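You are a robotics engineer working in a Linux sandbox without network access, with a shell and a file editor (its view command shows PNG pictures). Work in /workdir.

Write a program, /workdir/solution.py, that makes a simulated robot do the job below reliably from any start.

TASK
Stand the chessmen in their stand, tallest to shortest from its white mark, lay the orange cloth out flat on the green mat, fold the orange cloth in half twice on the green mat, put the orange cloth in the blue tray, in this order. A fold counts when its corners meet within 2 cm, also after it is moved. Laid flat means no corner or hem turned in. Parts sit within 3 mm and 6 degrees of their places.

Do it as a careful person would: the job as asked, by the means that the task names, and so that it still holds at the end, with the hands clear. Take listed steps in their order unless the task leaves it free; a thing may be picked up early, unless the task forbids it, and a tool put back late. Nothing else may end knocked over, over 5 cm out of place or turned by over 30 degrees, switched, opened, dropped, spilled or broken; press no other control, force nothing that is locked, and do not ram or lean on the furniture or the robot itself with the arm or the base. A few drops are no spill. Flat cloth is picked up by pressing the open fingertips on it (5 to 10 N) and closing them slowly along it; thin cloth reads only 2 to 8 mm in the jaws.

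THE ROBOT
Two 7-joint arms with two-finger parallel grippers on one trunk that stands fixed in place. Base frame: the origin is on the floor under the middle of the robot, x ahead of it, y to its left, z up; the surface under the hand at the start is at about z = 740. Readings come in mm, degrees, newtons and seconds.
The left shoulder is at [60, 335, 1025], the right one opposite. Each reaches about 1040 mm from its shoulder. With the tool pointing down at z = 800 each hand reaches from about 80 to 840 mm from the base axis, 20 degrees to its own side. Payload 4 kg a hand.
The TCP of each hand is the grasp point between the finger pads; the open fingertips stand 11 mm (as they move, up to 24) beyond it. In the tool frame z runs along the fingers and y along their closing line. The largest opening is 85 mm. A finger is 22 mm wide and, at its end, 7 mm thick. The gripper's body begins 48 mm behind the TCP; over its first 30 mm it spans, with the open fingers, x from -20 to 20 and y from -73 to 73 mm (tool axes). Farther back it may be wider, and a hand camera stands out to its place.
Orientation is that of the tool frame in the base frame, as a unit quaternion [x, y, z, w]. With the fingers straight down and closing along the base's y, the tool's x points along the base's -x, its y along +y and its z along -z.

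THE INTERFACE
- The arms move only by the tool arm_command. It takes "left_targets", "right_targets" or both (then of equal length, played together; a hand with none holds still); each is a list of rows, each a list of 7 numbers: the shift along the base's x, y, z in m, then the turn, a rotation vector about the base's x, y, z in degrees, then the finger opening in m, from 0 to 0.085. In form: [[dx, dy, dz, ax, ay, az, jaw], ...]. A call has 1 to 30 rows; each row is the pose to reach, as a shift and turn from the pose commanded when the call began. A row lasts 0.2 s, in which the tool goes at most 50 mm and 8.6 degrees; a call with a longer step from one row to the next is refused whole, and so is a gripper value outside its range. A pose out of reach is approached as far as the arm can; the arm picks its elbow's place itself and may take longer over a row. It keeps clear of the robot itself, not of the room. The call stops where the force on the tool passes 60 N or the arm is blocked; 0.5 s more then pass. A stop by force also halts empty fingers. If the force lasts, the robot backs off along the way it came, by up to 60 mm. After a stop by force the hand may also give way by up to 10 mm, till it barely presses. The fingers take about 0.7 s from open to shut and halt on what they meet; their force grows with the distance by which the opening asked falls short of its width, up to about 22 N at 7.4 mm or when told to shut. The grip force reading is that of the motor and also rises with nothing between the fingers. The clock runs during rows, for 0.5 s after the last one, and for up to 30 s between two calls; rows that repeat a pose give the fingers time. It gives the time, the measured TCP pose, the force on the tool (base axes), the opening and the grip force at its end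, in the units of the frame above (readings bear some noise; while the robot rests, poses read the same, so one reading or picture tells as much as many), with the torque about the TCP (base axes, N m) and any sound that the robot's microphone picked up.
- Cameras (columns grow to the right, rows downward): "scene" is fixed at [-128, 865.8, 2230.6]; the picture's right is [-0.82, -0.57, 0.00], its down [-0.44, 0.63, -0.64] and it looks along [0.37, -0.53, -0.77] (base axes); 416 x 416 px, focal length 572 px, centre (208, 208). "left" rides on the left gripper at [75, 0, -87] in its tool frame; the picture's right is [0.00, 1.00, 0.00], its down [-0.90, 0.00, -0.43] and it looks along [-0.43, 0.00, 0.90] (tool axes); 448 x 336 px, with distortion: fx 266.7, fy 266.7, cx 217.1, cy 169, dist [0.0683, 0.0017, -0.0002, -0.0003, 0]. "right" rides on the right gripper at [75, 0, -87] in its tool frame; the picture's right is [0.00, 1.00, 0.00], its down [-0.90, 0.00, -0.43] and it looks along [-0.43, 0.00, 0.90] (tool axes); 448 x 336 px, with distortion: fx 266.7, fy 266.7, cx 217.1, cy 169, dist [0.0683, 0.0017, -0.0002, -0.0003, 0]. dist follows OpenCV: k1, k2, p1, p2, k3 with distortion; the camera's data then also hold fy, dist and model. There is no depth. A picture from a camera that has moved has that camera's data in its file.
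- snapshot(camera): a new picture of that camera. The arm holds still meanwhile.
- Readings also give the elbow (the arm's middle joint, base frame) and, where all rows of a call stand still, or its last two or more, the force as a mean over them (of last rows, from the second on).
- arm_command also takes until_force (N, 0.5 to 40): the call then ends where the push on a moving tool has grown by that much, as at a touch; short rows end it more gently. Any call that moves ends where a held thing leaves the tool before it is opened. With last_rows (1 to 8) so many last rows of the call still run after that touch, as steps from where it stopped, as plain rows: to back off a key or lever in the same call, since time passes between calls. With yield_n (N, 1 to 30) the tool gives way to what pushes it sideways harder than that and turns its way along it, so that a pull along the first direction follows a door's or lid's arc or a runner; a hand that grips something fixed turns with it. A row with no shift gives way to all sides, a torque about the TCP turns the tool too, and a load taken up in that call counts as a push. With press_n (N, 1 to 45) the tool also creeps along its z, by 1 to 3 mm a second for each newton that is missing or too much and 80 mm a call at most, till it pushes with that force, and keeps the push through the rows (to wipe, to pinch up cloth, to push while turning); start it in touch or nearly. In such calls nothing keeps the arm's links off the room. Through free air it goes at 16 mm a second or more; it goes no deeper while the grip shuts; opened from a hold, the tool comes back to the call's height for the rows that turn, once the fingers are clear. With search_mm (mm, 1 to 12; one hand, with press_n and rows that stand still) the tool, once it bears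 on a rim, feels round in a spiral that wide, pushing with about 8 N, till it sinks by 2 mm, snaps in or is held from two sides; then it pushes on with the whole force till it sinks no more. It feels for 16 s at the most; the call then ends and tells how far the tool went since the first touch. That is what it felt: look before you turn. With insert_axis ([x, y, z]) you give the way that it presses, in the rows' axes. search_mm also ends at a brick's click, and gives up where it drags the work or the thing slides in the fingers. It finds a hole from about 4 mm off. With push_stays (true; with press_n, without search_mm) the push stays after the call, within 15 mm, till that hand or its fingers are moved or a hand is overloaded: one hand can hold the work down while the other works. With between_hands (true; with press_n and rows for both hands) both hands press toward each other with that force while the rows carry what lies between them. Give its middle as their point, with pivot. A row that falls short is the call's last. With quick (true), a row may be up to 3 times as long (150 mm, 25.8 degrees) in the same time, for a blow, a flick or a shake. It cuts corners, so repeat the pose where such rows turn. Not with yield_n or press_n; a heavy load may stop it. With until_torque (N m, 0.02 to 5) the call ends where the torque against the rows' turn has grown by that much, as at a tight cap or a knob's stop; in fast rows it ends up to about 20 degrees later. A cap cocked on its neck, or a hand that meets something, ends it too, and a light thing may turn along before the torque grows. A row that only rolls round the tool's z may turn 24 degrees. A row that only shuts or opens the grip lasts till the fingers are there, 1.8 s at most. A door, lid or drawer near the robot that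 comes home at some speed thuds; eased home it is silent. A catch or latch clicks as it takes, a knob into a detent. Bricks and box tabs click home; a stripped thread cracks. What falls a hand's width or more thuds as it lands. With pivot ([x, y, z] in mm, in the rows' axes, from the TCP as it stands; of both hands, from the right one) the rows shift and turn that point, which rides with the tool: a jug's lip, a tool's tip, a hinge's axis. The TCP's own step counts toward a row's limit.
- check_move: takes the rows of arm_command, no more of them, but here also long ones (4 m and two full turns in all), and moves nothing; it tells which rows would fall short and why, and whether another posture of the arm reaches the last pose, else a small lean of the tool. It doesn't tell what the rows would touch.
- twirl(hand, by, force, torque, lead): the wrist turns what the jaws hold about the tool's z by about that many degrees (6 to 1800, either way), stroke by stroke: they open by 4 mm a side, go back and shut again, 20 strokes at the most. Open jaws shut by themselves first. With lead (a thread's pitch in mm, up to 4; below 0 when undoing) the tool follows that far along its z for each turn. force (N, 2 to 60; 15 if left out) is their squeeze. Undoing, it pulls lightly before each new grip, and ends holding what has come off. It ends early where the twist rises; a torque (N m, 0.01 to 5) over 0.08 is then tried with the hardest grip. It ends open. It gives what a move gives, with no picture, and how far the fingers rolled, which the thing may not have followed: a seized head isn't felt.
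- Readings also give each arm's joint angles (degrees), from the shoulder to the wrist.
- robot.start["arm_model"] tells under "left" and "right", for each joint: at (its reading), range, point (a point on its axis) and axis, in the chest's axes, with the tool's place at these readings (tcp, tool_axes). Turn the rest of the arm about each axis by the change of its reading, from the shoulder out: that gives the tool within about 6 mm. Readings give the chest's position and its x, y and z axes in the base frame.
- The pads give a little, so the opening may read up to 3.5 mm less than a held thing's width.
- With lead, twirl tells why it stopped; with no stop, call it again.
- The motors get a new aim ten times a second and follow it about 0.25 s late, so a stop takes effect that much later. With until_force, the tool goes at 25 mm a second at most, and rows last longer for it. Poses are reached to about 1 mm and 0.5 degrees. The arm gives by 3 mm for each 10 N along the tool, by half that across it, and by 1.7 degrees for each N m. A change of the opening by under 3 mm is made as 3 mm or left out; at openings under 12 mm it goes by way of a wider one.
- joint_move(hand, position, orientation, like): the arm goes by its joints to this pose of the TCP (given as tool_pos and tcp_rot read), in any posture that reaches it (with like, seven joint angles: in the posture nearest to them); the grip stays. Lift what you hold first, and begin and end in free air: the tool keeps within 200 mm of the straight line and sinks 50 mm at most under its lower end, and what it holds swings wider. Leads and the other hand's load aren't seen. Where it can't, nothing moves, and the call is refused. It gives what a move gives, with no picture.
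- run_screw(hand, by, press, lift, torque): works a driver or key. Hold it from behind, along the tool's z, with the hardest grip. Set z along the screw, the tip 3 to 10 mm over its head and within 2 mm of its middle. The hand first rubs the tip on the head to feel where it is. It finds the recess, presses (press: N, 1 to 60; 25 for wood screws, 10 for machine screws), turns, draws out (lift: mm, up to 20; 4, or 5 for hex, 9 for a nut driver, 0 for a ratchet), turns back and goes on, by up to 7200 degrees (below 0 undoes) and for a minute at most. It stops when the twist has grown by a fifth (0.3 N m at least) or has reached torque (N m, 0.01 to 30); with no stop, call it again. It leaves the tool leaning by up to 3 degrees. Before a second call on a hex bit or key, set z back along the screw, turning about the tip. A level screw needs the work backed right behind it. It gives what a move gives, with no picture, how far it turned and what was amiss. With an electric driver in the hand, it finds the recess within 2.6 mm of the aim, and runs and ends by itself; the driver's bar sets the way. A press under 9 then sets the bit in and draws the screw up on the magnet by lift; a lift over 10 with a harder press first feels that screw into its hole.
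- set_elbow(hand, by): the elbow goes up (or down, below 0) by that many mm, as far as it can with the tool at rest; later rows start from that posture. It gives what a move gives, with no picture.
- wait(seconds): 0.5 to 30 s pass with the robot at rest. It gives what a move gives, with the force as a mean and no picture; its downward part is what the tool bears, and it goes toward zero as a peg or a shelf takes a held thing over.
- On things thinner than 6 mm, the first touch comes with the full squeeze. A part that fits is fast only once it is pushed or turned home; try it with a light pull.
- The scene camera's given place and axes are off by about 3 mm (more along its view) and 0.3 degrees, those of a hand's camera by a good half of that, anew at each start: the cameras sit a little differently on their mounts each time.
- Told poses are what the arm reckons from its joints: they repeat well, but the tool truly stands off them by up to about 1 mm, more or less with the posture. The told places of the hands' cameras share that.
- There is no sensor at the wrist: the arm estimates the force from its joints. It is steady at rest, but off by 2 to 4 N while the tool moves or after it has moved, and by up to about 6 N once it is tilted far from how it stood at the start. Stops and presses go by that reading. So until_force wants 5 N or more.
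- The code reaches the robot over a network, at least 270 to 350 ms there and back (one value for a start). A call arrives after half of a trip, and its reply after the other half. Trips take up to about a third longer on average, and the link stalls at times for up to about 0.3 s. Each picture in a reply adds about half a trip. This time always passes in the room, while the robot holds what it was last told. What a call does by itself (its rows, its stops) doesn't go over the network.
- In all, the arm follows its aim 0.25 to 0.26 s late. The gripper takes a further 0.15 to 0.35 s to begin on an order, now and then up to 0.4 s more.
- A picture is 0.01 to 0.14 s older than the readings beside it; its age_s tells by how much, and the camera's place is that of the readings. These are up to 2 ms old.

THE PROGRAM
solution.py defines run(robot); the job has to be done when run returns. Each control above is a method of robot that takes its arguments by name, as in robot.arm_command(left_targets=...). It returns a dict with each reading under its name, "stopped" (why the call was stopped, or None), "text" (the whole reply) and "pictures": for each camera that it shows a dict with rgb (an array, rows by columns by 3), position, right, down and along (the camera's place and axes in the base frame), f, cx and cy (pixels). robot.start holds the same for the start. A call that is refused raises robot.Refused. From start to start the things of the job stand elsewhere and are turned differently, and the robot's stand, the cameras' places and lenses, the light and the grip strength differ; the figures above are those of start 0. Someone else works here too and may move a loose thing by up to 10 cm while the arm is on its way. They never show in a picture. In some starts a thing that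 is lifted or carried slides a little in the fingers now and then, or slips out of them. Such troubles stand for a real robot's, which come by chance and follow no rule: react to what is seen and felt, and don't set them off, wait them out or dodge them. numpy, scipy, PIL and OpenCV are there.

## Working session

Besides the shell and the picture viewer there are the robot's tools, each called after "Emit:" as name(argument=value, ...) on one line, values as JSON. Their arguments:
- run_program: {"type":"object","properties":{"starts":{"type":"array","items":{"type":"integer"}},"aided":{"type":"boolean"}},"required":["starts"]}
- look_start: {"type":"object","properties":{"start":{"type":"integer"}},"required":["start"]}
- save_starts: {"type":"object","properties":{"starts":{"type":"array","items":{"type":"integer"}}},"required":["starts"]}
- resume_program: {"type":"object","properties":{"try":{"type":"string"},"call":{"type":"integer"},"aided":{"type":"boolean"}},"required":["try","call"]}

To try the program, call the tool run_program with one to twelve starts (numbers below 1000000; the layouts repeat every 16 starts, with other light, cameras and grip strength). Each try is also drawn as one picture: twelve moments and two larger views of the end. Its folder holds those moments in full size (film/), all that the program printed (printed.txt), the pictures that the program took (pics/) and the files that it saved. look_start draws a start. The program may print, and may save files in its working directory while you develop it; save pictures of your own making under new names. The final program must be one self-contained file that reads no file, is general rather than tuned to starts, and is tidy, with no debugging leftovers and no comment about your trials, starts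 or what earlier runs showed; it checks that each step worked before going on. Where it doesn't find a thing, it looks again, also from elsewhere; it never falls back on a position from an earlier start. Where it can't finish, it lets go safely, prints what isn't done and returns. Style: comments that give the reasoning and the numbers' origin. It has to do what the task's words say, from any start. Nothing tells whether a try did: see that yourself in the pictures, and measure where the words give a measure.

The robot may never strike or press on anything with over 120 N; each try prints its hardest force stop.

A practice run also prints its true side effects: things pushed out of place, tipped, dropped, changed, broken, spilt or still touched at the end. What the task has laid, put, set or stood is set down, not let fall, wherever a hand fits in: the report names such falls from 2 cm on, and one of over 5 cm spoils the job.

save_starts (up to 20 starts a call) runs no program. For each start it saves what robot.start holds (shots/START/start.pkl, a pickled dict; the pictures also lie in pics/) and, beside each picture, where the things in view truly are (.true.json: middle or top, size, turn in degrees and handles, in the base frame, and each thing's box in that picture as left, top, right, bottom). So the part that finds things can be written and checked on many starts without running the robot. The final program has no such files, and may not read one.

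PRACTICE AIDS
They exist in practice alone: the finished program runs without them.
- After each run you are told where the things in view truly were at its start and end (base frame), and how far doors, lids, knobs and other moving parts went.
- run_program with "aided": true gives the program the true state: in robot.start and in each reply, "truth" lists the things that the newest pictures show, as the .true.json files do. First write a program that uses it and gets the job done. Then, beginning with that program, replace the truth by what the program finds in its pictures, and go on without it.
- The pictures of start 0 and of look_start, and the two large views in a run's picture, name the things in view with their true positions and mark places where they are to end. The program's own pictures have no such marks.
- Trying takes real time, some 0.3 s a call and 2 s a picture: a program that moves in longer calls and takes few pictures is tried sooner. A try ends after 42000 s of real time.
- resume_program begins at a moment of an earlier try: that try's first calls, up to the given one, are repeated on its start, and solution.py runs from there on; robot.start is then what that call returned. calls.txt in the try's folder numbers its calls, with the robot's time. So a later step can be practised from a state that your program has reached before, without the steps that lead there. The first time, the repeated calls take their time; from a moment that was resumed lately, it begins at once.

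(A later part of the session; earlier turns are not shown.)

```bash
cd /workdir && cat dev/parts/60_cloth_sight.py dev/parts/85_fold.py
```

```text
# ---- Seeing the cloth

CLOTH_SIDE = 295.0
HEM = 6.0                                   # from an edge to the middle of the dark stripe along it
SURE = 0.6                                  # a corner's least score: creases that cross reach about half


class Corner:
    """A corner's tip, the ways of its two hems, how surely it is a corner, and whether nothing lies under it."""

    def __init__(self, tip, hems, score, free):
        self.tip, self.hems, self.score, self.free = tip, hems, score, free
        self.inward = unit(hems[0] + hems[1])

    def inside(self, depth):
        return self.tip + self.inward * depth


class ClothMap:
    """The cloth and its hem stripe from above, in cells of 1 mm, each from the picture that sees it best."""

    def __init__(self, pictures, low, high, z=MAT_TOP + 2.0):
        self.grid = Grid(low, high, 1.0)
        points = self.grid.at(z)
        layers = [picture.sample(points, picture.rgb, picture.free) for picture in pictures]
        merits = np.array([(free > 0.99) / np.linalg.norm(points - picture.position, axis=-1)
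                           for picture, (_, free) in zip(pictures, layers)])
        self.seen = merits.max(axis=0) > 0
        rgb = np.take_along_axis(np.array([rgb for rgb, _ in layers]), merits.argmax(axis=0)[None, ..., None], 0)[0]
        rgb = cv2.GaussianBlur(rgb * self.seen[..., None], (0, 0), 0.9)
        self.rgb = rgb  # DEBUG
        self.cloth = ndimage.binary_opening((orange(rgb) > 0.5) & self.seen, iterations=2)
        self.cloth &= largest(ndimage.binary_dilation(self.cloth, iterations=6))
        self.stripe = self.find_stripe(rgb)
        # The way the stripe runs, as a complex number of twice its angle, so that forward and back agree.
        slope = ndimage.gaussian_filter(self.stripe, 1.0, (1, 0)) + 1j * ndimage.gaussian_filter(self.stripe, 1.0, (0, 1))
        self.course = -ndimage.gaussian_filter(slope ** 2, 1.8) / (ndimage.gaussian_filter(abs(slope) ** 2, 1.8) + 1e-4)

    def find_stripe(self, rgb):
        """The stripe is a thin dip in green, of which cloth, mat and table have about as much. So is a crease, but
        that lies in a broad red glow, and is hardly redder than its sides. How much redder the stripe looks goes
        with the camera's sharpness."""
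        disc = cv2.getStructuringElement(cv2.MORPH_ELLIPSE, (9, 9))
        red, green_part = np.log(rgb[..., 0] + 10.0), np.log(rgb[..., 1] + 10.0)
        dip = cv2.morphologyEx(green_part, cv2.MORPH_BLACKHAT, disc)
        hue = cv2.morphologyEx(green_part - red, cv2.MORPH_CLOSE, disc)
        glow, redder = np.median(hue[self.cloth]) - hue if self.cloth.any() else hue, hue - (green_part - red)
        lines = ramp(dip, 0.06, 0.2) * (1.0 - ramp(glow, 0.05, 0.14)) * ndimage.binary_erosion(self.cloth)
        usual = np.percentile(redder[lines > 0.8], 70) if (lines > 0.8).any() else 0.0
        return lines * ramp(redder / max(usual, 0.09), 0.25, 0.55)

    def read(self, image, xy):
        """That map's values at those places; 0 off the map."""
        cells = np.round(np.moveaxis(np.asarray(xy) - self.grid.low, -1, 0))
        return ndimage.map_coordinates(np.float32(image), cells.reshape(2, -1), order=0).reshape(cells.shape[1:])

    @property
    def points(self):
        return self.grid.xy[self.cloth]

    @property
    def openness(self):
        return self.cloth.sum() / CLOTH_SIDE ** 2

    @property
    def cut_off(self):
        return (self.cloth & ~ndimage.binary_erosion(self.seen, iterations=4)).any()

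    def along_stripe(self, xy, ways):
        """How much the stripe shows at those places, or 1 mm beside them, and runs those ways."""
        doubled = (ways[..., 0] + 1j * ways[..., 1]) ** 2
        agreement = self.read(self.course.real, xy) * doubled.real + self.read(self.course.imag, xy) * doubled.imag
        return self.read(cv2.dilate(np.float32(self.stripe), np.ones((3, 3))), xy) * ramp(agreement, 0.3, 0.7)

    def corners(self):
        """Places from which the stripe runs on in two ways about square to each other, and in no other."""
        places = self.grid.xy[ndimage.binary_dilation(self.stripe > 0.4)]
        if not len(places):
            return []
        ways = np.array([toward(angle) for angle in range(0, 360, 10)])[:, None]
        rays = self.along_stripe(places[:, None, None] + ways * np.arange(5.0, 26.0, 2.0)[:, None], ways)
        arms = np.minimum(rays[..., :5].mean(axis=-1), rays[..., 5:].mean(axis=-1))
        behind = np.roll(rays[..., 1:5].mean(axis=-1), 18, axis=1)
        scores = np.array([(np.minimum(arms, np.roll(arms, -steps, 1)) - np.maximum(behind, np.roll(behind, -steps, 1)))
                           * (1.0 - 0.03 * (steps - 8.5) ** 2) for steps in range(6, 12)]).transpose(1, 0, 2)
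        best, found = scores.max(axis=(1, 2)), []
        while best.max() > 0.3:
            # The scores have a flat top: take its middle.
            near = np.linalg.norm(places - places[np.argmax(best)], axis=1) < 10.0
            index, steps, first = np.nonzero(scores[near] > 0.93 * best.max())
            vertex = places[near][index].mean(axis=0)
            hems = [unit(ways[turn % 36, 0].sum(axis=0)) for turn in (first, first + steps + 6)]
            outer = [not self.read(self.cloth, vertex + np.outer((6, 12, 18), hem) + side * across(hem) * 12.0).any()
                     for hem, side in zip(hems, (-1, 1))]
            # A hem that is folded over bends like a corner, but has its flap on one outer side.
            tip = vertex - unit(hems[0] + hems[1]) * HEM * math.sqrt(2)
            found.append(Corner(tip, hems, best.max() * (0.75, 0.5, 1.0)[sum(outer)], all(outer)))
            best[near] = 0.0
        return sorted(found, key=lambda corner: -corner.score)

    def outermost(self, inward):
        """The tip that sticks out most against that way; the map rounds it off by 2 mm."""
        depths = self.points @ inward
        return self.points[depths < depths.min() + 1.5].mean(axis=0) - inward * 2.0

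    def top_corner(self, corner, within):
        """The top one's tip, of the corners that lie on each other about there.
        The stripes of lower layers can only show outside the top one's, so its stripes meet farthest in."""
        places = self.grid.xy[ndimage.binary_dilation(self.stripe > 0.4)]
        places = places[np.linalg.norm(places - corner.inside(15.0), axis=1) < within]
        ways = np.array([[[toward(heading(hem) + turn)] for turn in range(-30, 31, 6)] for hem in corner.hems])
        rays = self.along_stripe(places[:, None, None, None] + ways * np.arange(5.0, 30.0, 2.0)[:, None], ways)
        arms = np.minimum(rays[..., :6].mean(axis=-1), rays[..., 6:].mean(axis=-1)).max(axis=-1)
        met = places[arms.min(axis=-1) > SURE]
        if not len(met):
            raise LookAgain("the top layer's corner doesn't show")
        vertex = met[np.linalg.norm(met - met[np.argmax(met @ corner.inward)], axis=1) < 7.0].mean(axis=0)
        return vertex - corner.inward * HEM * math.sqrt(2)


class Outline:
    """The cloth's rim, a point to each mm with the cloth on its left, and where it is a hem rather than a fold."""
    HOLD = 22.0                             # from a corner to where a hem is held: a finger's width

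    def __init__(self, cloth):
        self.cloth = cloth
        rims, _ = cv2.findContours(np.uint8(cloth.cloth), cv2.RETR_EXTERNAL, cv2.CHAIN_APPROX_NONE)
        rim = ndimage.gaussian_filter1d(cloth.grid.place(max(rims, key=len)[:, 0, ::-1]), 2.0, axis=0, mode="wrap")
        run = np.cumsum(np.linalg.norm(rim - np.roll(rim, 1, axis=0), axis=1))
        self.points = np.column_stack([np.interp(np.arange(run[-1]), run, part, period=run[-1]) for part in rim.T])
        ways = ndimage.gaussian_filter1d(self.points, 5.0, axis=0, order=1, mode="wrap")
        self.ways = ways / (np.linalg.norm(ways, axis=1, keepdims=True) + 1e-9)
        self.inward = self.ways[:, ::-1] * (-1.0, 1.0)
        self.corners = sorted((corner for corner in cloth.corners() if corner.free and corner.score > SURE),
                              key=lambda corner: heading(corner.tip - self.points.mean(axis=0)) % 360.0)
        self.to_corner = np.min([np.full(len(ways), np.inf)] + [np.linalg.norm(self.points - corner.tip, axis=1)
                                                                for corner in self.corners], axis=0)
        inside = self.points[:, None] + self.inward[:, None] * np.arange(2.0, 2 * HEM)[:, None]
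        striped = cloth.along_stripe(inside, self.ways[:, None]).max(axis=1) > 0.3
        self.hem = ndimage.median_filter(striped | (self.to_corner < 16.0), 15, mode="wrap")

    @property
    def tips(self):
        return np.array([corner.tip for corner in self.corners])

    @property
    def sides(self):
        return np.linalg.norm(np.roll(self.tips, -1, axis=0) - self.tips, axis=1)

    def foothold(self, xy, margin):
        """The place nearest to xy that lies on the cloth, that far from its rim, or as far as it gets."""
        depth = ndimage.distance_transform_edt(self.cloth.cloth)
        inner = self.cloth.grid.xy[depth >= min(margin, depth.max())]
        return inner[np.argmin(np.linalg.norm(inner - xy, axis=1))]

    def stretches(self, shortest):
        """(first point, last point, merit) for two hands to hold one hem by, the best one of each hem."""
        straight = (np.roll(self.ways, 5, axis=0) * np.roll(self.ways, -5, axis=0)).sum(axis=1) > 0.8
        holds = np.flatnonzero(ndimage.minimum_filter1d(self.hem & straight, 27, mode="wrap"))[::2]
        if not len(holds):
            return []
        # A stripe where the inner finger will stand is that of a second layer, which would be pinched along.
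        under_finger = [self.points[holds] + self.inward[holds] * depth + self.ways[holds] * beside
                        for depth in range(16, 48, 2) for beside in (-6, 0, 6)]
        worth = (25.0 * (self.to_corner[holds] < self.HOLD + 10.0)
                 - 40.0 * ramp(self.cloth.read(self.cloth.stripe, under_finger).sum(axis=0), 1.5, 4.0))
        chords = self.points[holds][None] - self.points[holds][:, None]
        spans, runs = np.linalg.norm(chords, axis=-1) + 1e-6, (holds[None] - holds[:, None]) % len(self.hem)
        along = np.minimum((chords * self.ways[holds][None]).sum(axis=-1),
                           (chords * self.ways[holds][:, None]).sum(axis=-1)) / spans
        gaps = np.cumsum(np.tile(~self.hem, 2))
        merits = spans + worth[None] + worth[:, None] - 0.8 * (gaps[holds[:, None] + runs] - gaps[holds[:, None]])
        merits[(spans < shortest) | (spans > CLOTH_SIDE - 25.0) | (runs > 1.15 * spans) | (along < 0.8)] = -np.inf
        found = []
        while merits.max() > 0:
            first, last = np.unravel_index(np.argmax(merits), merits.shape)
            found.append((holds[first], holds[last], merits[first, last]))
            merits[chords @ unit(chords[first, last]) > 0.7 * spans] = -np.inf
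        return found


class Folded:
    """A folded cloth from above. Its frame is that of the rectangle round it, the first axis nearest to turn."""

    def __init__(self, cloth, turn):
        middle, _, angle = cv2.minAreaRect(np.float32(cloth.points))
        self.cloth, self.frame = cloth, Frame(middle, turn + wrap(angle - turn, 90.0))
        self.size = np.ptp(self.frame.within(cloth.points), axis=0)

    def corner(self, x, y):
        """The outline's corner that way (each 1 or -1)."""
        hems = [-x * toward(self.frame.turn), -y * across(toward(self.frame.turn))]
        return Corner(self.cloth.outermost(unit(sum(hems))), hems, 1.0, True)

    def is_plain(self, size):
        """Whether it is a full rectangle of about that size (the creases bulge by 6 mm), with no hem lying across it."""
        cloth, depth = self.cloth, ndimage.distance_transform_edt(self.cloth.cloth)
        course = cloth.course * np.exp(-2j * math.radians(self.frame.turn))
        astray = (cloth.stripe > 0.5) & ((depth > 40.0) | (depth > 14.0) & (abs(course.imag) > 0.85 * abs(course.real)))
        LOG("plain", self.size, cloth.cloth.sum() / self.size.prod(), astray.sum())
        return abs(self.size - 6.0 - size).max() < 20.0 and cloth.cloth.sum() > 0.88 * self.size.prod() and astray.sum() < 90


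# ---- Steps 3 and 4: the folds, and the way into the tray

class Folding:
    """Folds the far hem onto the near one, then the right edge onto the left one, so that all four corners lie at
    the near left. A pinch takes the top layer only: each corner is set right while it lies on top."""
    GATHERED = 47.0                         # from an edge to the inner finger; the outer one just stands on the edge
    UNFOLDS = 57.0                          # how far beyond the fingertips that edge comes to lie, at the most
    MET = 12.0                              # of the 20 mm allowed, the rest is for heights and for what a look misses

    def __init__(self, work):
        self.work, self.at = work, work.at

    def look_at(self, frame):
        self.at.go_home("left")
        cloth = self.work.scan("right", frame.middle - (80.0, 170.0), frame.middle + (74.0, 170.0))
        if cloth.cut_off:
            raise LookAgain("the cloth isn't where it was folded")
        return Folded(cloth, frame.turn)

    def align(self, folded, goals, within=60.0):
        """Draws the top layer's corners onto those goals, the corners under them. Gives the last look."""
        for tolerance in (5.0, 5.0, 7.0, 9.0, self.MET):
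            tops = [folded.cloth.top_corner(goal, within) for goal in goals]
            for goal, top in zip(goals, tops):
                outer = folded.cloth.outermost(goal.inward)
                if norm(outer - top) > 9.0:                 # a lower corner sticks out: that is where they are now
                    goal.tip = outer + goal.inward * 2.0
            goal, top = max(zip(goals, tops), key=lambda pair: norm(pair[0].tip - pair[1]))
            gap = goal.tip - top
            LOG("ALIGN", tops, [goal.tip for goal in goals], norm(gap))
            if norm(gap) < tolerance:
                return folded
            if tolerance < self.MET:
                self.work.slide("right", top + goal.inward * 32.0, gap + unit(gap) * 1.5)       # it springs back a little
                folded = self.look_at(folded.frame)
        raise LookAgain("the corners don't meet")

    def plan_edge(self, hand, place, way, camera_way, lean=0.0, other=None, gathered=GATHERED):
        """The pose to gather an edge from at that place; the hand leans toward its camera."""
        work = self.work
        return work.plan_touch(hand, place + way * (gathered - work.SWEEP_JAW / 2), camera_way, work.SWEEP_JAW,
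                               {0: 0.0}, other, camera_way * lean)

    def turn_over(self, poses, holds, goals, under):
        """Carries an edge over in an arc, its points holds onto goals. under: the height of what lies there."""
        work, way = self.work, unit(sum(goals.values()) - sum(holds.values()))
        if None in poses.values():
            raise LookAgain("there is no room to fold")
        work.hover(poses)
        work.pinch(poses, way)
        self.T("PINCHED")  # DEBUG
        ways = {}
        for hand, pose in poses.items():
            start, end = self.at.pose(hand).tips[:2], goals[hand] - way * self.UNFOLDS
            top = norm(goals[hand] - holds[hand]) / 2 - self.GATHERED
            ways[hand] = [in_reach(hand, pose.but(jaw=0.0).with_tips(start + (end - start) * part, MAT_TOP + under + height))
                          for part, height in ((0.3, top), (0.6, top), (0.93, 25.0), (1.0, 5.0))]
        work.carry(ways, step=25.0, rest=1)
        self.T("OVER")  # DEBUG
        work.let_go(way)
        self.T("LET GO")  # DEBUG

    def T(self, tag):  # DEBUG
        hand = min(HANDS, key=lambda hand: self.at.pose(hand).p[2])  # DEBUG
        self.at.shoot(hand); LOG(tag, self.at.width("left"), self.at.width("right"), TC(self.at))  # DEBUG

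    def once(self, flat):
        far, near = dict(zip(HANDS, flat.tips[::3])), dict(zip(HANDS, flat.tips[1:3]))
        way = unit(sum(near.values()) - sum(far.values()))
        holds, goals = ({hand: ends[hand] + unit(ends[OTHER[hand]] - ends[hand]) * Outline.HOLD for hand in HANDS}
                        for ends in (far, near))
        poses = {hand: self.plan_edge(hand, holds[hand], way, across(way) * SIDE[hand], 0.0, self.at.home(OTHER[hand]))[0]
                 for hand in HANDS}
        self.turn_over(poses, holds, goals, 2.0)
        for hand in HANDS:                  # the pinched corners are still curled
            self.work.slide(hand, goals[hand] - way * 25.0)
        half = self.look_at(Frame(sum(near.values()) / 2 - way * CLOTH_SIDE / 4, heading(-way)))
        half = self.align(half, flat.corners[1:3])
        if not half.is_plain((CLOTH_SIDE / 2, CLOTH_SIDE)):
            raise LookAgain("the first fold isn't neat")
        return half

    def turn_side(self, half, stack):
        """Both hands take the right edge: one at the top layer's corner, one at the crease. They stand so near to
        each other that their cameras point apart, and one leans away."""
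        work, plans = self.work, []
        u = toward(half.frame.turn)
        way = across(u)
        holds = [half.cloth.top_corner(half.corner(-1, -1), 40.0) + u * 22.0, half.corner(1, -1).tip - u * 10.0 + way]
        goals = [stack.tip + u * 18.0, stack.tip + u * (18.0 + (holds[1] - holds[0]) @ u)]
        for hands in (HANDS, HANDS[::-1]):
            poses, cost = {}, 0.0
            for hand, hold, goal, camera_way, lean in zip(hands, holds, goals, (-u, u), (0.0, 12.0)):
                poses[hand], awkward = self.plan_edge(hand, hold, way, camera_way, lean, poses.get(hands[0]) or self.at.home(hands[1]))
                cost += awkward + (poses[hand] is not None and max(strain(hand, poses[hand].with_tips(goal, MAT_TOP + 60.0)) + 50.0, 0.0) / 10.0)
            plans.append((cost, poses, dict(zip(hands, holds)), dict(zip(hands, goals))))
        LOG("fold 2", [plan[0] for plan in plans], holds, goals)
        cost, poses, holds, goals = min(plans, key=lambda plan: plan[0])
        if cost > 30.0:
            raise LookAgain("there is no room for the second fold")
        # The hands turn while they are still apart, each on its own side.
        self.at.go_home(*HANDS)
        work.go({hand: [in_reach(hand, pose.but(by=(0.0, 150.0 * SIDE[hand], 170.0)))] for hand, pose in poses.items()})
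        self.turn_over(poses, holds, goals, 5.0)
        work.go({hand: [in_reach(hand, self.at.pose(hand).but(by=(0.0, 120.0 * SIDE[hand], 80.0)))] for hand in HANDS})
        self.at.go_home("left")

    def open_flap(self, packet, stack):
        """Turns the top layer's corner over onto the stack. A flap too short to pinch springs open when the shut
        fingers brush it, just high enough to pass over four flat layers."""
        work, goal = self.work, stack.inside(11.0)
        strays = [corner for corner in packet.cloth.corners() if corner.score > 0.4 and norm(corner.tip - stack.tip) > 45.0
                  and corner.inward @ unit(stack.tip - corner.tip) > 0.5]
        tip = strays[0].inside(5.0) if strays else stack.inside(28.0) + stack.hems[1] * 95.0
        way = unit(goal - tip)
        LOG("flap", tip, len(strays), norm(goal - tip))
        if norm(goal - tip) > 125.0:
            pose, _ = min((self.plan_edge("right", tip, way, across(way) * side) for side in (1, -1)), key=lambda plan: plan[1])
            self.turn_over({"right": pose}, {"right": tip}, {"right": goal + stack.hems[1] * 12.0}, 9.0)
        else:
            pose, _ = work.plan_touch("right", tip - way * 22.0, across(way), 0.0, {0: 0.0, 180: 0.5})
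            work.hover({"right": pose})
            work.go({"right": [pose.with_tips(xy, MAT_TOP + 9.0) for xy in (tip - way * 22.0, goal)]}, step=12.0)
            work.rise("right")

    def twice(self, half):
        """The lower layer's corner isn't held, so it may stay behind as a flap."""
        stack = half.corner(-1, 1)
        stack.tip = (stack.tip + half.cloth.top_corner(stack, 40.0)) / 2
        frame = Frame(half.frame.out((0.0, CLOTH_SIDE / 4)), half.frame.turn)
        self.turn_side(half, stack)
        for _ in range(3):
            self.work.slide("right", stack.inside(28.0))
            packet = self.look_at(frame)
            if packet.is_plain(CLOTH_SIDE / 2):
                return self.align(packet, [stack])
            self.open_flap(self.align(packet, [stack], 40.0), stack)
        raise LookAgain("the second fold isn't neat")

    def find_tray(self):
        for turn in range(3):
            near = [(*self.work.tray.middle + (-40.0, 0.0), 0.0)] if self.work.tray and not turn else None
            tray = find_flat(self.at.survey("right", turn, near), blue, TRAY_RIM - 5.0, TRAY_SIZE)
            if tray is not None:
                self.work.tray = tray
                return tray
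        raise GiveUp("the blue tray isn't in view")

    def pack(self, packet):
        """Draws the cloth by its last crease over the table and the tray's rim. Lifted, it would hang open."""
        work, tray = self.work, self.find_tray()
        inward = across(toward(packet.frame.turn))
        crease = (packet.corner(-1, -1).tip + packet.corner(1, -1).tip) / 2
        pose, cost = self.plan_edge("right", crease, inward, across(inward), gathered=33.0)
        LOG("tray", tray.middle, tray.turn, cost)
        work.hover({"right": pose})
        work.pinch({"right": pose}, inward)
        self.T("PINCHED3")  # DEBUG
        yaw = pose.yaw + tray.turn - packet.frame.turn
        work.carry({"right": [work.carrying("right", tray.out((0.0, y)), 46.0, yaw) for y in (170.0, 50.0)]}, step=20.0)
        self.T("OVER3")  # DEBUG
        # With the inner layers in the jaws too, the crease lies farther beyond the fingertips and the rest is shorter.
        end = -48.0 if self.at.width("right") > 4.3 else -64.0
        work.carry({"right": [work.carrying("right", tray.out((0.0, y)), height, yaw)
                              for y, height in ((0.0, 38.0), (end + 14.0, 20.0), (end, 6.0))]}, step=15.0)
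        self.T("DOWN3")  # DEBUG
        self.at.shift({"right": [(0.0, 0.0, z, 26.0) for z in (0.0, 0.0, 0.0, 10.0, 30.0, 60.0, 90.0)]})
        # The hold was on the top layer, which has thus come ahead of the others.
        packet = self.look_at(tray)
        packet = self.align(packet, [packet.corner(-1, 1)])
        LOG("IN TRAY", np.abs(tray.within(packet.cloth.points)).max(axis=0))
        if not packet.is_plain(CLOTH_SIDE / 2) or np.abs(tray.within(packet.cloth.points)).max() > TRAY_SIZE / 2 + 4.0:
            raise LookAgain("the cloth doesn't lie folded in the tray")
```

```bash
cd /workdir && cat dev/parts/80_spread.py dev/parts/dbg2.py dev/parts/run.py dev/parts/40_station.py
```

```text
# ---- Step 2: laying the cloth out

class Spreading:
    """Opens the cloth in three lays, each of which bares what the next one holds. Drawn by a corner, it lies as a
    kite. Hung from that corner and a point beside the kite's tail, it lies doubled askew, so that a whole hem sticks
    out. Hung from that hem, it is a plain curtain."""
    INSET = 32.0                            # from a corner's tip to where both fingers just stand on the cloth
    ASKEW = {turn: abs(turn) / 15.0 for turn in (0, 15, -15, 30, -30, 45, -45)}     # from square across a corner
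    EITHER_WAY = {**ASKEW, **{turn + 180: cost + 0.5 for turn, cost in ASKEW.items()}}

    def __init__(self, work):
        self.work, self.at = work, work.at

    def plan_corner(self, corner):
        return self.work.plan_touch("right", corner.inside(self.INSET), corner.inward, self.work.PINCH_JAW,
                                    self.EITHER_WAY)

    def choose_corner(self, cloth):
        """The surest corner in reach, else a point of the rim that sticks out."""
        holds, points = cloth.corners()[:6], cloth.points
        for angle in range(0, 360, 30):
            reach = (points - points.mean(axis=0)) @ toward(angle)
            tip = points[reach > reach.max() - 3.0].mean(axis=0)
            inward = heading(points[np.linalg.norm(points - tip, axis=1) < 70.0].mean(axis=0) - tip)
            holds.append(Corner(tip, [toward(inward - 45.0), toward(inward + 45.0)], 0.15 + reach.max() / 1000, False))
        return max(holds, key=lambda hold: hold.score - self.plan_corner(hold)[1] / 15.0)

    def part_layers(self, corner):
        """A pinch takes all the corners that lie on each other. So the top one is first drawn off the others."""
        shift = -corner.inward * 55.0
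        if not self.work.is_free(corner.tip + shift):
            return corner
        self.work.slide("right", corner.inside(28.0), shift)
        return Corner(corner.tip + shift, corner.hems, corner.score, True)

    def take(self, corner):
        """Pinches a corner with the right hand, where a close look finds it."""
        work = self.work
        for _ in range(2):
            pose, cost = self.plan_corner(corner)
            if cost > 12.0:
                raise LookAgain("there is no room at the corner")
            work.hover({"right": pose})
            close = ClothMap([self.at.look("right")], corner.tip - 90.0, corner.tip + 90.0)
            MAP(work, close, "close")
            if not close.read(close.cloth, corner.inside(self.INSET) + [(0, 0), (6, 6), (-6, -6)]).any():
                raise LookAgain("the cloth isn't where it was")
            alike = [other for other in close.corners() if other.score > SURE
                     and norm(other.tip - corner.tip) < 35.0 and other.inward @ corner.inward > 0.7]
            alike.sort(key=lambda other: norm(other.tip - corner.tip))
            moved, corner = (norm(alike[0].tip - corner.tip), alike[0]) if alike else (0.0, corner)
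            if moved < 15.0:
                break
        pose, _ = self.plan_corner(corner)
        work.hover({"right": pose})
        work.pinch({"right": pose})
        return corner

    def kite(self, corner):
        """Lifts the cloth by that corner and draws it along the mat's diagonal. Gives the outline of the kite,
        which the right hand still holds."""
        work, mat = self.work, self.at.mat
        corner = self.take(corner)
        now = self.at.pose("right")
        yaw = -225.0 if toward(now.yaw) @ corner.inward > 0 else -45.0       # either way the cloth trails straight
        start, end = mat.out([(-130.0, 130.0), (165.0, -165.0)])
        # 400 mm is the cloth's diagonal, less what the fingers hold.
        rise = [work.carrying("right", now.tips[:2], height, now.yaw) for height in (100.0, 200.0, 300.0, 400.0)]
        work.carry({"right": rise + [work.carrying("right", start, 400.0, yaw)]}, rest=3)
        work.carry({"right": [work.carrying("right", start + (end - start) * part, 360.0 - 325.0 * part, yaw)
                              for part in (0.0, 0.33, 0.66, 1.0)]}, step=30.0)
        LOG("kite")
        return Outline(work.scan("left", mat.middle - (175.0, 205.0), mat.middle + (130.0, 205.0)))

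    def open_up(self, cloth, layered):
        """The first two lays. A short kite wasn't held by a corner, but its tail is one: it gets a second go."""
        self.at.go_home("left")
        corner = self.choose_corner(cloth)
        kite = self.kite(self.part_layers(corner) if layered else corner)
        held = self.at.pose("right").tips[:2]
        if kite.corners and np.linalg.norm(kite.points - held, axis=1).max() < 290.0:
            self.at.go_home("left")
            self.work.let_go(np.zeros(2))
            kite = self.kite(max(kite.corners, key=lambda corner: norm(corner.tip - held)))
        self.double(kite)

    def double(self, kite):
        """Takes the kite's hem up to 135 mm from its tail too, and lays it so that the bared hem faces the robot."""
        work, mat, held = self.work, self.at.mat, self.at.pose("right").tips[:2]
        tail, plans = np.argmax(np.linalg.norm(kite.points - held, axis=1)), []
        # A hold on the near side leaves the smaller part on top, where it shows.
        for side, cost in ((1, 0.0), (-1, 1.5)):
            shown = kite.hem[(tail + side * np.arange(135)) % len(kite.hem)].sum()
            place = kite.points[(tail + side * max(shown, 100)) % len(kite.hem)]
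            way = unit(held - place)
            pose, awkward = work.plan_touch("left", kite.foothold(place + way * self.INSET, 22.0), way, work.PINCH_JAW,
                                            self.ASKEW)
            plans.append((cost + awkward + (135 - shown) / 20.0, pose))
        cost, pose = min(plans, key=lambda plan: plan[0])
        LOG("double", [plan[0] for plan in plans])
        if cost > 20.0:
            raise LookAgain("there is no room beside the right hand")
        work.hover({"left": pose})
        work.pinch({"left": pose})
        # Turned by 25 degrees, the doubled cloth keeps off the tray and the stand. It hangs about 220 mm deep.
        lane, curtain = Frame(mat.out((55.0, -25.0)), mat.turn + 25.0), Curtain(work, 8.0)
        curtain.hang(lane.out((-190.0, 0.0)), lane.turn + 90.0, 320.0)
        curtain.carry([(lane.out((x, 0.0)), height, lane.turn + 90.0) for x, height in
                       ((-240.0, 270.0), (-235.0, 245.0), (-165.0, 180.0), (-80.0, 100.0), (-20.0, 30.0), (0.0, 8.0))],
                      step=30.0, rest=1)
        work.let_go(toward(lane.turn), 30.0)

    def plan_hem(self, outline):
        """The best hem for both hands, or None: their poses and lean, the way to lay it (1 is away from the robot),
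        and which of them are at a corner. Under 150 mm apart, the hands' cameras would meet."""
        work, best = self.work, (170.0, None)
        for first, last, merit in outline.stretches(150.0):
            for way, ends in ((1.0, (first, last)), (-1.0, (last, first))):
                line = outline.points[ends[0]] - outline.points[ends[1]]
                lean, turn = max(215.0 - norm(line), 0.0) / 3.5, abs(wrap(heading(line) - 90.0))
                if turn > 100.0:
                    continue
                poses, worth = {}, merit - turn / 6.0 + 8.0 * way
                for hand, end in zip(HANDS, ends):
                    place, inward = outline.points[end], outline.inward[end]
                    poses[hand], cost = work.plan_hem_hold(hand, place, inward, -SIDE[hand] * line, lean,
                                                           poses.get("left") or self.at.home("right"))
                    worth -= 8.0 * cost
                LOG("   hem", outline.points[list(ends)], merit, worth)
                if worth > best[0]:
                    best = (worth, (poses, lean, way, outline.to_corner[list(ends)] < outline.HOLD + 10.0))
        return best[1]

    def lay(self, poses, lean, way, at_corner):
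        """Lays the cloth with its other face up: then the pinched hem ends on top and springs open, not underneath."""
        work, mat = self.work, self.at.mat
        work.hover(poses)
        work.pinch(poses)
        curtain, full = Curtain(work, lean), CLOTH_SIDE - 2 * Outline.HOLD
        # A little to the near right of the mat's middle, the folds have more room beside the leaflet and the stand.
        lane = Frame(mat.out((-7.0, -7.0)), mat.turn + 90.0 - 90.0 * way)
        aside = (full - curtain.span) / 2 * (int(at_corner[0]) - int(at_corner[1]))
        curtain.hang(lane.out((-180.0, aside * way)), mat.turn + 90.0, min(curtain.span + 60.0, full + 3.0))
        LOG("lay", way > 0, curtain.span, at_corner)
        # 250 to 270 mm hang below the fingers. The lower hem brushes the mat first, which turns it back, not under.
        curtain.carry([(lane.out((x, aside * way)), height, mat.turn + 90.0) for x, height in
                       ((-180.0, 280.0), (-100.0, 215.0), (-6.0, 135.0), (78.0, 35.0), (100.0, 6.0))], step=30.0, rest=1)
        work.let_go(toward(lane.turn))

    def is_flat(self, outline, slack=0.0):
        """Every side has its full length and shows its stripe all along, and the mat shows all around."""
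        return (len(outline.corners) == 4 and (~outline.hem).sum() <= 3 * slack and outline.cloth.openness > 0.955 - slack / 400
                and outline.sides.min() > CLOTH_SIDE - 7.0 - slack and self.at.past_mat(outline.points).max() < -8.0)

    def smooth(self, outline):
        """Corners that were pinched stay curled up: presses them down, drawing them outward a little."""
        for hand, corners in zip(HANDS, (outline.corners[:2], outline.corners[2:])):
            self.at.go_home(OTHER[hand])
            for corner in corners:
                self.work.slide(hand, corner.inside(24.0), -corner.inward * 5.0)

    def run(self):
        """Gives the flat cloth's outline."""
        cloth, smoothed, poor_lays = None, False, 0
        for turn in range(20):
            try:
                cloth = cloth or self.work.find_cloth(turn)
                outline = Outline(cloth)
                LOG("OUTLINE", cloth.openness, outline.corners and outline.sides, (~outline.hem).sum())
                if smoothed and self.is_flat(outline):
                    return outline
                # Hem lays that leave the cloth half shut have held two layers.
                poor_lays *= cloth.openness < 0.6
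                smoothed = not smoothed and self.is_flat(outline, 10.0)
                hem = not smoothed and poor_lays < 2 and self.plan_hem(outline)
                if smoothed:
                    self.smooth(outline)
                elif hem:
                    poor_lays += 1
                    self.lay(*hem)
                else:
                    layered, poor_lays = poor_lays >= 2, 0
                    self.open_up(cloth, layered)
                cloth = self.work.scan_mat()
            except LookAgain as why:
                LOG("LOOK AGAIN", why)
                self.work.put_down()
                cloth = None
        raise GiveUp("the cloth doesn't lie flat on the mat")

import re,pickle
np.set_printoptions(precision=1,suppress=True,linewidth=250)
LOGF=open('log.txt','w')
def fmt(v):
    if isinstance(v,(float,np.floating)): return '%.2f'%v
    if isinstance(v,(list,tuple)): return '['+' '.join(fmt(x) for x in v)+']'
    return re.sub(r'\s+',' ',str(v)).replace('[ ','[')
def LOG(*a): print(*[fmt(x) for x in a],file=LOGF,flush=True)
def NOTES(r):
    for l in r['text'].split('\n'):
        if not l.startswith(('left_','right_','chest','clock','taken')) and 'joints allow' not in l and 'as much as was asked' not in l: LOG('    >',l[:200])
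def TRUE(a,tag,name,*v):
    r=a.read; h='left'
    t=[(np.array(x['centre']),x['tilt'] if 'brass' in x['name'] else x['yaw']) for x in r.get('truth',[]) if ('brass' in x['name'] and name in x['name']) or 'stand' in x['name']]
    LOG(tag,name,'t%.0f'%r['clock'],np.array(r[h+'_tool_pos']),'w%s'%r[h+'_width'],*v,'|',t)
    NOTES(r)
def TCLOTH(a):
    t=[x for x in a.read.get('truth',[]) if 'cloth' in x['name']]
    return t[0] if t else None
def STATE(w,tag,*hands):
    r=w.at.read; c=TCLOTH(w.at)
    LOG('  ',tag,'t%.0f'%r['clock'],*[x for h in hands for x in (h[0],np.array(r[h+'_tool_pos']).round().astype(int),'y%.0f l%.0f'%(w.at.pose(h).yaw,norm(w.at.pose(h).lean)),'F',np.array(r[h+'_wrist_force']),'w%s'%r[h+'_width'])])
    NOTES(r)
NMAP=[0]
def MAP(w,m,tag,pictures=None):
    c=TCLOTH(w.at); cs=m.corners(); NMAP[0]+=1
    a=np.ascontiguousarray(m.rgb.copy())
    px=lambda p:tuple(int(round(v)) for v in (np.array(p[:2])-m.grid.low)[::-1])
    for k in cs:
        if k.score>0.3:
            for h in k.hems: cv2.line(a,px(k.tip),px(k.tip+h*22),(0,255,0) if k.free else (0,255,255),1)
            cv2.putText(a,'%.2f'%k.score,px(k.tip+[-4,4]),0,0.45,(255,255,255),1)
    T=np.array(c['own_corners']) if c else None
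    for t in (T if c else []): cv2.circle(a,px(t),4,(255,0,255),1)
    cv2.putText(a,'%d %s t%.0f o%.2f'%(NMAP[0],tag,w.at.read['clock'],m.openness),(3,a.shape[0]-6),0,0.5,(255,255,0),1)
    cv2.imwrite('map_%03d_%s.jpg'%(NMAP[0],tag),np.clip(a,0,255).astype(np.uint8)[...,::-1],[1,90])
    if pictures: pickle.dump(dict(pics=[dict(p.__dict__,rgb=np.float16(p.rgb),soft=None,brass=None,free=np.uint8(p.free)) for p in pictures],low=m.grid.low,shape=m.cloth.shape,truth=c,mat=w.at.mat.middle),open('map_%03d_%s.pkl'%(NMAP[0],tag),'wb'))
    LOG('MAP',NMAP[0],tag,'t%.0f'%w.at.read['clock'],'open',m.openness,[(k.tip.round().astype(int),k.score,'F' if k.free else '', ('e%.0f'%np.linalg.norm(T[:,:2]-k.tip,axis=1).min()) if c else '') for k in cs[:5]],'|',c and (T.round().astype(int),c['top_z'],c['lies_open']))
def TC(a,ref=None):
    c=TCLOTH(a)
    if not c: return None
    T=np.array(c['own_corners']); D=np.linalg.norm(T[:,None,:2]-T[None,:,:2],axis=-1)
    return (T.round().astype(int),"top",c["top_z"],"max",D.max(),"pairs",np.sort(D,1)[:,1].max())+(((T-T[np.argmin(T[:,2])]).round().astype(int),) if D.max()<60 else ())
def setup(robot):
    at=Station(robot); at.gains={h:np.array([1.15,1.2,1.25]) for h in HANDS}
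    at.shoot('scene'); T=at.read['truth']
    get=lambda n,k:[t for t in T if n in t['name'] and k in t]
    mat=get('green mat','top')[0]['top'][:2]
    at.mat=Frame(mat,0.0); at.leaflet=Frame((mat[0]+178,mat[1]+300),0.0)
    pts=[leaflet_points(at.leaflet)]
    for t in get('stand','centre'):
        pts.append(Frame(t['centre'][:2],t['yaw']).out(np.moveaxis(np.mgrid[-130:131:10,-26:27:13,760:761],0,-1).reshape(-1,3)))
    for t in get('brass','centre'):
        pts.append(np.array([[t['centre'][0]+a,t['centre'][1]+b,z] for a in(-10,10) for b in(-10,10) for z in np.arange(760,2*t['centre'][2]-752,10)]))
    w=ClothWork(at,np.concatenate([p for p in pts if len(p)]))
    tr=get('tray','centre'); w.tray=Frame(tr[0]['centre'][:2],wrap(tr[0]['yaw'],90.0)) if tr else Frame((mat[0]-60,mat[1]-340),0.0)
    LOG('setup',mat,w.tray.middle,w.tray.turn,len(w.fixed))
    at.go_home('left')
    at.move('right',in_reach('right',Pose((mat[0]-80,mat[1]-120,1040),0,jaw=at.jaw['right'])))
    at.gains={h:white_balance([at.shoot('right')]) for h in HANDS}
    return at,w
def TT(w,tag,hand=None):
    at=w.at; hand=hand or min(HANDS,key=lambda h:at.pose(h).p[2])
    at.shoot(hand); c=TCLOTH(at)
    if c is None: at.shoot('scene')
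    LOG(tag,'c%d'%CALLS(at),at.width('left'),at.width('right'),TC(at))
def CALLS(at): return round(at.read['clock'])
def run(robot):
    at=Station(robot)
    at.get_bearings()
    chess=Chess(at)
    try: chess.run(); print('chess',at.read['clock'])
    except GiveUp as e: print(e)
    w=ClothWork(at,chess.obstacles())
    class Stop(Exception): pass
    old=w.scan
    def scan(*a):
        m=old(*a)
        if at.read['clock']>LIMIT: raise Stop
        return m
    w.scan=scan
    f=Folding(w)
    try:
        for _ in range(4):
            flat=Spreading(w).run(); print('flat',at.read['clock']); LOG('FLAT')
            try:
                f.pack(f.twice(f.once(flat))); print('DONE',at.read['clock']); break
            except LookAgain as why:
                print(why,at.read['clock']); LOG('FOLD FAILED',why); w.put_down()
                if ONCE: break
    except Stop: print('time')
    at.go_home(*HANDS)
LIMIT,ONCE=1000,True


# ---- The robot at its table

class LookAgain(Exception):
    """Things aren't as they were last seen."""


class Station(Arms):
    """The arms with their cameras, and what stays put around them: the mat and the leaflet."""
    POSTURE = [-30.0, 28.0, -55.0, 95.0, 25.0, 72.0, 115.0]        # elbow outward and up; both arms read alike
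    VIEWS = {"left": ((370, 300, 15), (580, 300, 15), (520, 150, 90), (520, 380, 90)),         # x, y, yaw
             "right": ((620, -300, -10), (560, -40, 0), (370, -60, 0), (370, -280, -10))}

    def __init__(self, robot):
        super().__init__(robot)
        self.gains, self.mat, self.leaflet = {}, None, None

    def shoot(self, hand):
        reply = self.robot.snapshot(camera=hand)
        self.read["truth"] = reply.get("truth", [])  # DEBUG
        return reply["pictures"][hand]

    def look(self, hand):
        return Picture(self.shoot(hand), self.width(hand), self.gains[hand])

    def survey(self, hand, turn=0, views=None):
        """Wide views from over the hand's side of the table; each further turn takes them from other places."""
        shift = toward(100.0 * turn) * min(turn, 2) * 25.0
        shots = []
        for x, y, yaw in views or self.VIEWS[hand]:
            xy = np.array([x, y]) + shift
            pose = Pose((*xy, 1060.0), np.clip(yaw, *yaw_range(hand, xy)), jaw=self.jaw[hand])
            self.move(hand, in_reach(hand, pose))
            shots.append(self.shoot(hand))
        if hand not in self.gains:
            self.gains[hand] = white_balance(shots)
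        return [Picture(shot, self.width(hand), self.gains[hand]) for shot in shots]

    def get_bearings(self):
        self.go_home(*HANDS)
        for turn in range(3):
            pictures = self.survey("right", turn)
            self.go_home("right")
            pictures += self.survey("left", turn)
            self.mat, self.leaflet = find_flat(pictures, green, MAT_TOP, MAT_SIZE), find_leaflet(pictures)
            LOG("mat", self.mat and (self.mat.middle, self.mat.turn), "leaflet", self.leaflet and (self.leaflet.middle, self.leaflet.turn))
            if self.mat is not None:
                return
        raise GiveUp("the green mat isn't in view")

    def past_mat(self, xy):
        """How far beyond the mat's edge that is; below 0 on the mat."""
        return np.abs(self.mat.within(xy)).max(axis=-1) - MAT_SIZE / 2

    def ground(self, xy):
        return np.where(self.past_mat(xy) < 0, MAT_TOP, TABLE)

    def on_leaflet(self, xy):
        """Whether a place lies behind the leaflet's foot, where its printed chessmen would seem to be."""
        if self.leaflet is None:
            return False
        ahead, along = self.leaflet.within(xy)
        return ahead > -6.0 and abs(along) < LEAFLET_WIDTH / 2 + ahead

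    def home(self, hand):
        return Pose((380.0, 420.0 * SIDE[hand], 1040.0), 50.0 * SIDE[hand], jaw=self.jaw[hand])

    def go_home(self, *hands):
        """Up and out of the way, in the posture that the yaw ranges count on."""
        for hand in hands:
            now, home = self.pose(hand), self.home(hand)
            if norm(now.p - home.p) < 5.0 and abs(now.yaw - home.yaw) < 5.0:
                continue
            if now.p[2] < 950:
                self.move(hand, in_reach(hand, now.but(p=(*now.p[:2], 960.0))))
            try:
                self.note(self.robot.joint_move(hand=hand, position=list(home.p), like=self.POSTURE,
                                                orientation=list(Rotation.from_matrix(home.axes).as_quat())))
            except self.robot.Refused as error:
                LOG("joint_move refused", error)
                self.move(hand, home)
```

```bash
cd /workdir && ls runs | tail -5; d=runs/083_start58; ls $d $d/pics; cat $d/log.txt | cut -c1-260 | grep -v "^    >" | tail -60; cat dev/parts/25_room.py | head -80
```

```text
079_start58
080_start58
081_start58
082_start58
083_start58
runs/083_start58:
calls.txt
film
film.png
log.txt
map_001_scan.jpg
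map_001_scan.pkl
map_002_z.jpg
map_003_scan.jpg
map_003_scan.pkl
map_004_scan.jpg
map_004_scan.pkl
pics
printed.txt
solution.py

runs/083_start58/pics:
324_right.json
324_right.png
325_scene.json
325_scene.png
327_right.json
327_right.png
328_right.json
328_right.png
330_right.json
330_right.png
336_right.json
336_right.png
340_left.json
340_left.png
345_left.json
345_left.png
348_left.json
348_left.png
355_right.json
355_right.png
357_right.json
357_right.png
361_right.json
361_right.png
363_right.json
363_right.png
369_right.json
369_right.png
374_right.json
374_right.png
377_right.json
377_right.png
379_right.json
379_right.png
381_right.json
381_right.png
383_right.json
383_right.png
386_right.json
386_right.png
388_right.json
388_right.png
390_right.json
390_right.png
394_right.json
394_right.png
setup [612.00 -80.00] [556. -390.] -5.00 901
  go t569 r [579 -87 943] y-0 l0 F [-0.8 1.1 0.6] w85.2
MAP 1 scan t569 open 0.51 [[[498 -239] 0.99 F e4] [[497 60] 0.99 F e1]] | [[[501 -237 747] [497 60 745] [497 61 747] [498 -235 756]] 758.00 0.53]
  go t573 r [609 -88 860] y-89 l0 F [0.1 1.1 0.5] w50.4
  go t575 r [609 -88 767] y-90 l0 F [-0.6 -0.5 0.7] w50.4
  press t577 r [610 -88 766] y-90 l0 F [-1.8 -0.8 9.1] w50.9
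  held t580 r [620 -87 769] y-90 l0 F [-2. 0.7 9.1] w26.4
  off t583 r [621 -89 826] y-90 l0 F [-0.4 0.7 0.9] w50.9
BACK c583 30.00 50.90 [[[501 -236 748] [498 59 745] [500 49 747] [504 -221 757]] top 766.00 max 295.02 pairs 15.30]
  go t587 r [674 -258 930] y-180 l0 F [-0.6 1.7 2.2] w50.9
  go t591 l [493 -90 860] y0 l0 F [-0.2 -0.6 -1.2] w44.4
  go t593 l [479 -89 796] y0 l0 F [-1.2 0.2 0.2] w44.4
lower moved 2.03
  go t594 l [492 -90 786] y0 l0 F [-0.3 1.6 -0.2] w43.9
  go t596 l [493 -90 768] y0 l0 F [-0.3 -0.3 1. ] w44.4
  press t597 l [493 -90 767] y0 l0 F [-2.2 1.9 8.6] w44.9
PRESSED c597 44.90 50.90 [[[501 -236 748] [498 59 745] [500 49 747] [504 -221 757]] top 766.00 max 295.02 pairs 15.30]
  shut t601 l [494 -90 769] y-0 l1 F [-1.7 2.9 8. ] w1.9
PINCHED H c603 1.90 50.90 [[[489 -217 748] [484 36 745] [488 30 747] [493 -204 757]] top 782.00 max 253.05 pairs 13.60]
  go t605 l [486 -90 776] y0 l18 F [-0.4 -1.1 -1.6] w1.9
  go t608 r [633 -89 861] y-180 l0 F [0.3 0. -0.3] w50.9
  go t611 r [633 -88 767] y-180 l0 F [-2.4 -0.6 2.7] w50.9
  press t612 r [633 -88 767] y-180 l0 F [-3.5 -1.5 6.4] w50.9
  pinch t616 r [634 -88 770] y-180 l1 F [-1. 0.4 5.9] w9.6
  lifted t618 r [632 -87 795] y-180 l0 F [-0.2 -1.2 2.1] w2.4
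PINCHED C c618 1.90 2.40 [[[500 -218 747] [488 38 745] [492 32 747] [507 -206 757]] top 795.00 max 256.28 pairs 13.89]
  go t620 l [485 -90 920] y0 l18 F [-0.4 -0.7 -0.8] w1.9 r [632 -87 918] y-180 l0 F [-2.8 0.1 2.5] w2.4
UP c620 1.90 2.40 [[[506 -103 776] [495 -73 777] [498 -70 778] [517 -109 780]] top 924.00 max 43.38 pairs 12.53 [[0 0 0] [-11 30 1] [-8 33 2] [11 -6 4]]]
  go t624 l [485 91 908] y-0 l18 F [0.1 -0.2 -2.7] w1.9 r [631 91 906] y-180 l3 F [-1.4 -0.2 -0.2] w2.4
  go t629 l [485 -123 776] y-0 l46 F [0.4 0.8 -1.5] w1.9 r [633 -125 773] y-180 l45 F [-1.2 0.4 2.5] w2.4
DOWN c629 1.90 2.40 [[[505 11 746] [497 17 747] [507 10 751] [512 3 745]] top 783.00 max 20.52 pairs 10.00 [[-7 8 1] [-15 14 2] [-5 7 6] [0 0 0]]]
LET GO c632 19.90 20.40 [[[505 11 746] [497 17 746] [506 11 752] [512 3 745]] top 780.00 max 20.52 pairs 10.00 [[-7 8 1] [-15 14 1] [-6 8 7] [0 0 0]]]
  go t636 l [468 -30 928] y-0 l18 F [-0.6 0.7 -2.3] w19.9 r [634 -295 943] y-180 l0 F [-0.6 0.1 1.6] w20.4
  go t648 r [577 -58 944] y-0 l0 F [-0.7 0.6 3.3] w85.2
MAP 3 scan t648 open 0.26 [[[506 12] 0.50  e1] [[500 17] 0.48 F e3] [[506 15] 0.17  e4]] | [[[505 11 746] [497 17 746] [506 11 752] [512 3 745]] 780.00 0.25]
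C [639. -123.1] 0.00 -135.00
  go t654 r [629 -114 861] y-135 l3 F [-1.3 -1.1 2.5] w50.4
  go t656 r [630 -113 778] y-135 l3 F [-0.2 -1.7 3. ] w50.4
  go t657 r [629 -114 768] y-135 l3 F [-1.6 -0.7 1.7] w50.4
PRESSED right w 50.90 lean [2.2 -2.3] inner [610.3 -94.5 3.1] outer [646.3 -130.4 0.3] F [-2.1 -1. 9.4] T [0.01 -0.13 0.06]
None
STAGE right w 30.40 lean [3.3 -3.7] inner [613.5 -96.1 3.3] outer [634.9 -117.5 0.7] F [0.1 -2.5 8.8] T [-0.17 -0.20 0.08]
None
STAGE right w 15.10 lean [3.8 -4.3] inner [613. -95.7 2.7] outer [623.6 -106.3 1.3] F [0.5 -2.4 9.3] T [0.02 -0.30 -0.05]
SHUT right w 4.80 lean [4.1 -4.8] inner [616.2 -98.1 4.5] outer [619.6 -101.5 3.9] F [-0.1 -2.3 10.9] T [0.21 -0.29 0.00]
  lifted t672 r [605 -89 794] y-135 l6 F [0.7 -1. 0.8] w2.9
PINCHED3 c672 19.90 2.90 [[[504 18 745] [498 24 746] [501 19 748] [512 6 745]] top 788.00 max 22.80 pairs 14.42 [[0 0 0] [-6 6 1] [-3 1 3] [8 -12 0]]]
  go t680 r [628 -329 824] y-230 l30 F [-1.1 1.3 0.6] w2.9
OVER3 c680 19.90 2.90 [[[682 -168 745] [687 -161 746] [687 -166 749] [671 -168 745]] top 816.00 max 17.46 pairs 11.00 [[0 0 0] [5 7 1] [5 2 4] [-11 0 0]]]
  go t684 r [498 -438 779] y-230 l30 F [-1.7 1.4 -0.2] w2.9
DOWN3 c684 19.90 2.90 [[[600 -286 778] [604 -286 782] [601 -292 779] [587 -282 780]] top 782.00 max 17.46 pairs 13.60 [[0 0 0] [4 0 4] [1 -6 1] [-13 4 2]]]
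LET GO3 c687 19.90 23.60 [[[600 -287 778] [604 -286 782] [601 -291 779] [587 -282 780]] top 782.00 max 17.46 pairs 13.93 [[0 0 0] [4 1 4] [1 -4 1] [-13 5 2]]]
  go t689 r [471 -461 866] y-230 l30 F [-2. -2. 0.8] w23.6
  go t697 r [563 -389 944] y-9 l0 F [-0.3 0.6 1.5] w85.2
MAP 4 scan t697 open 0.25 [[[612 -284] 0.74  e8]] | [[[600 -287 778] [604 -286 782] [601 -291 779] [587 -282 780]] 782.00 0.26]


# ---- What else is on the table

MAT_SIZE, MAT_TOP = 356.0, TABLE + 4.0
LEAFLET_WIDTH, LEAFLET_HEIGHT, LEAFLET_SLOPE = 420.0, 265.0, 70.0


def paper(rgb):
    r, g, b = np.moveaxis(rgb, -1, 0)
    return ramp((r - b) / (r + 12), 0.025, 0.055) * ramp(b, 100, 120)       # cream: warmer than the table


def find_flat(pictures, colour, z, size):
    """The frame of a square thing of that colour and size, its first axis within 45 degrees of x; or None."""
    grid = Grid(*WORK_AREA, 6.0)
    rough, match = find_rectangle(grid.mean(pictures, colour, z), grid, (size, size), np.arange(-45.0, 45.0, 3.0))
    if match < 0.45:
        return None
    ways = np.repeat([toward(angle) for angle in (0, 90, 180, 270)], 20, axis=0)
    edges = ways * size / 2 + ways[:, ::-1] * np.tile(np.linspace(-0.42, 0.42, 20), 4)[:, None] * size
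    sides = np.array([np.column_stack([edges + ways * gap, np.full(len(edges), z)]) for gap in (-3.0, 3.0)])
    shares = [colour(picture.soft) for picture in pictures]

    def contrast(values):
        read = [p.sample(Frame(values[:2], values[2]).out(sides), share, p.free) for p, share in zip(pictures, shares)]
        return sum(((share[0] - share[1]) * free.min(axis=0)).sum() for share, free in read)

    found, _ = climb(contrast, (*rough.middle, rough.turn), (4.0, 4.0, 1.6))
    return Frame(found[:2], found[2])


def largest(mask):
    labels, count = ndimage.label(mask)
    return labels == 1 + np.argmax(np.bincount(labels.ravel(), minlength=2)[1:])


def find_leaflet(pictures):
    """The middle of the leaflet's foot, with the first axis pointing away from the robot; or None.
    The foot is a line as long as the leaflet is wide, with paper behind it and none in front."""
    grid = Grid(*WORK_AREA, 4.0)
    sheet, best = grid.mean(pictures, paper, TABLE), (None, 0.15)
    offsets = np.moveaxis(np.mgrid[-56:57, -56:57], 0, -1) * grid.step
    for turn in range(-30, 31, 2):
        ahead, along = np.moveaxis(Frame((0, 0), turn).within(offsets), -1, 0)
        behind, before = [(np.abs(ahead - middle) <= half) & (np.abs(along) < LEAFLET_WIDTH / 2)
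                          for middle, half in ((10, 5), (-22, 25))]
        match = cv2.filter2D(sheet, -1, np.float32(behind / behind.sum() - before / before.sum()),
                             borderType=cv2.BORDER_CONSTANT)
        cell = np.unravel_index(np.argmax(match), match.shape)
        if match[cell] > best[1]:
            best = (Frame(grid.place(cell), turn), match[cell])
    return best[0]


def leaflet_points(leaflet):
    if leaflet is None:
        return np.zeros((0, 3))
    rise, along = np.meshgrid(np.arange(0.0, LEAFLET_HEIGHT + 1, 13.0), np.linspace(-0.52, 0.52, 30) * LEAFLET_WIDTH)
    return leaflet.out(np.stack([rise / math.tan(math.radians(LEAFLET_SLOPE)), along, TABLE + rise], -1).reshape(-1, 3))


def clearance(pose, points):
    """The least gap between the hand and those points; below 0 where it would meet them."""
    if not len(points):
        return math.inf
    x, y, z = ((points - pose.p) @ pose.axes).T
    back, half = tip_length(pose.jaw) - z, pose.jaw / 2
    # Half widths of the fingers, their links, the gripper's body and the wrist, going back from the fingertips.
    steps = (0.0, 25.0, 45.0, 60.0, 100.0, 130.0)
    gripper = np.array([np.abs(x) - np.interp(back, steps, (11, 11, 20, 20, 38, 50)),
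                        np.abs(y) - np.interp(back, steps, (half + 8, half + 14, half + 32, half + 45, 73, 50)), -back])
    camera = np.array([np.abs(x - 60.0) - 40.0, np.abs(y) - 35.0, np.abs(z + 100.0) - 30.0])
    return min(float((np.linalg.norm(np.maximum(box, 0.0), axis=0) + np.minimum(box.max(axis=0), 0.0)).min())
               for box in (gripper, camera))
```

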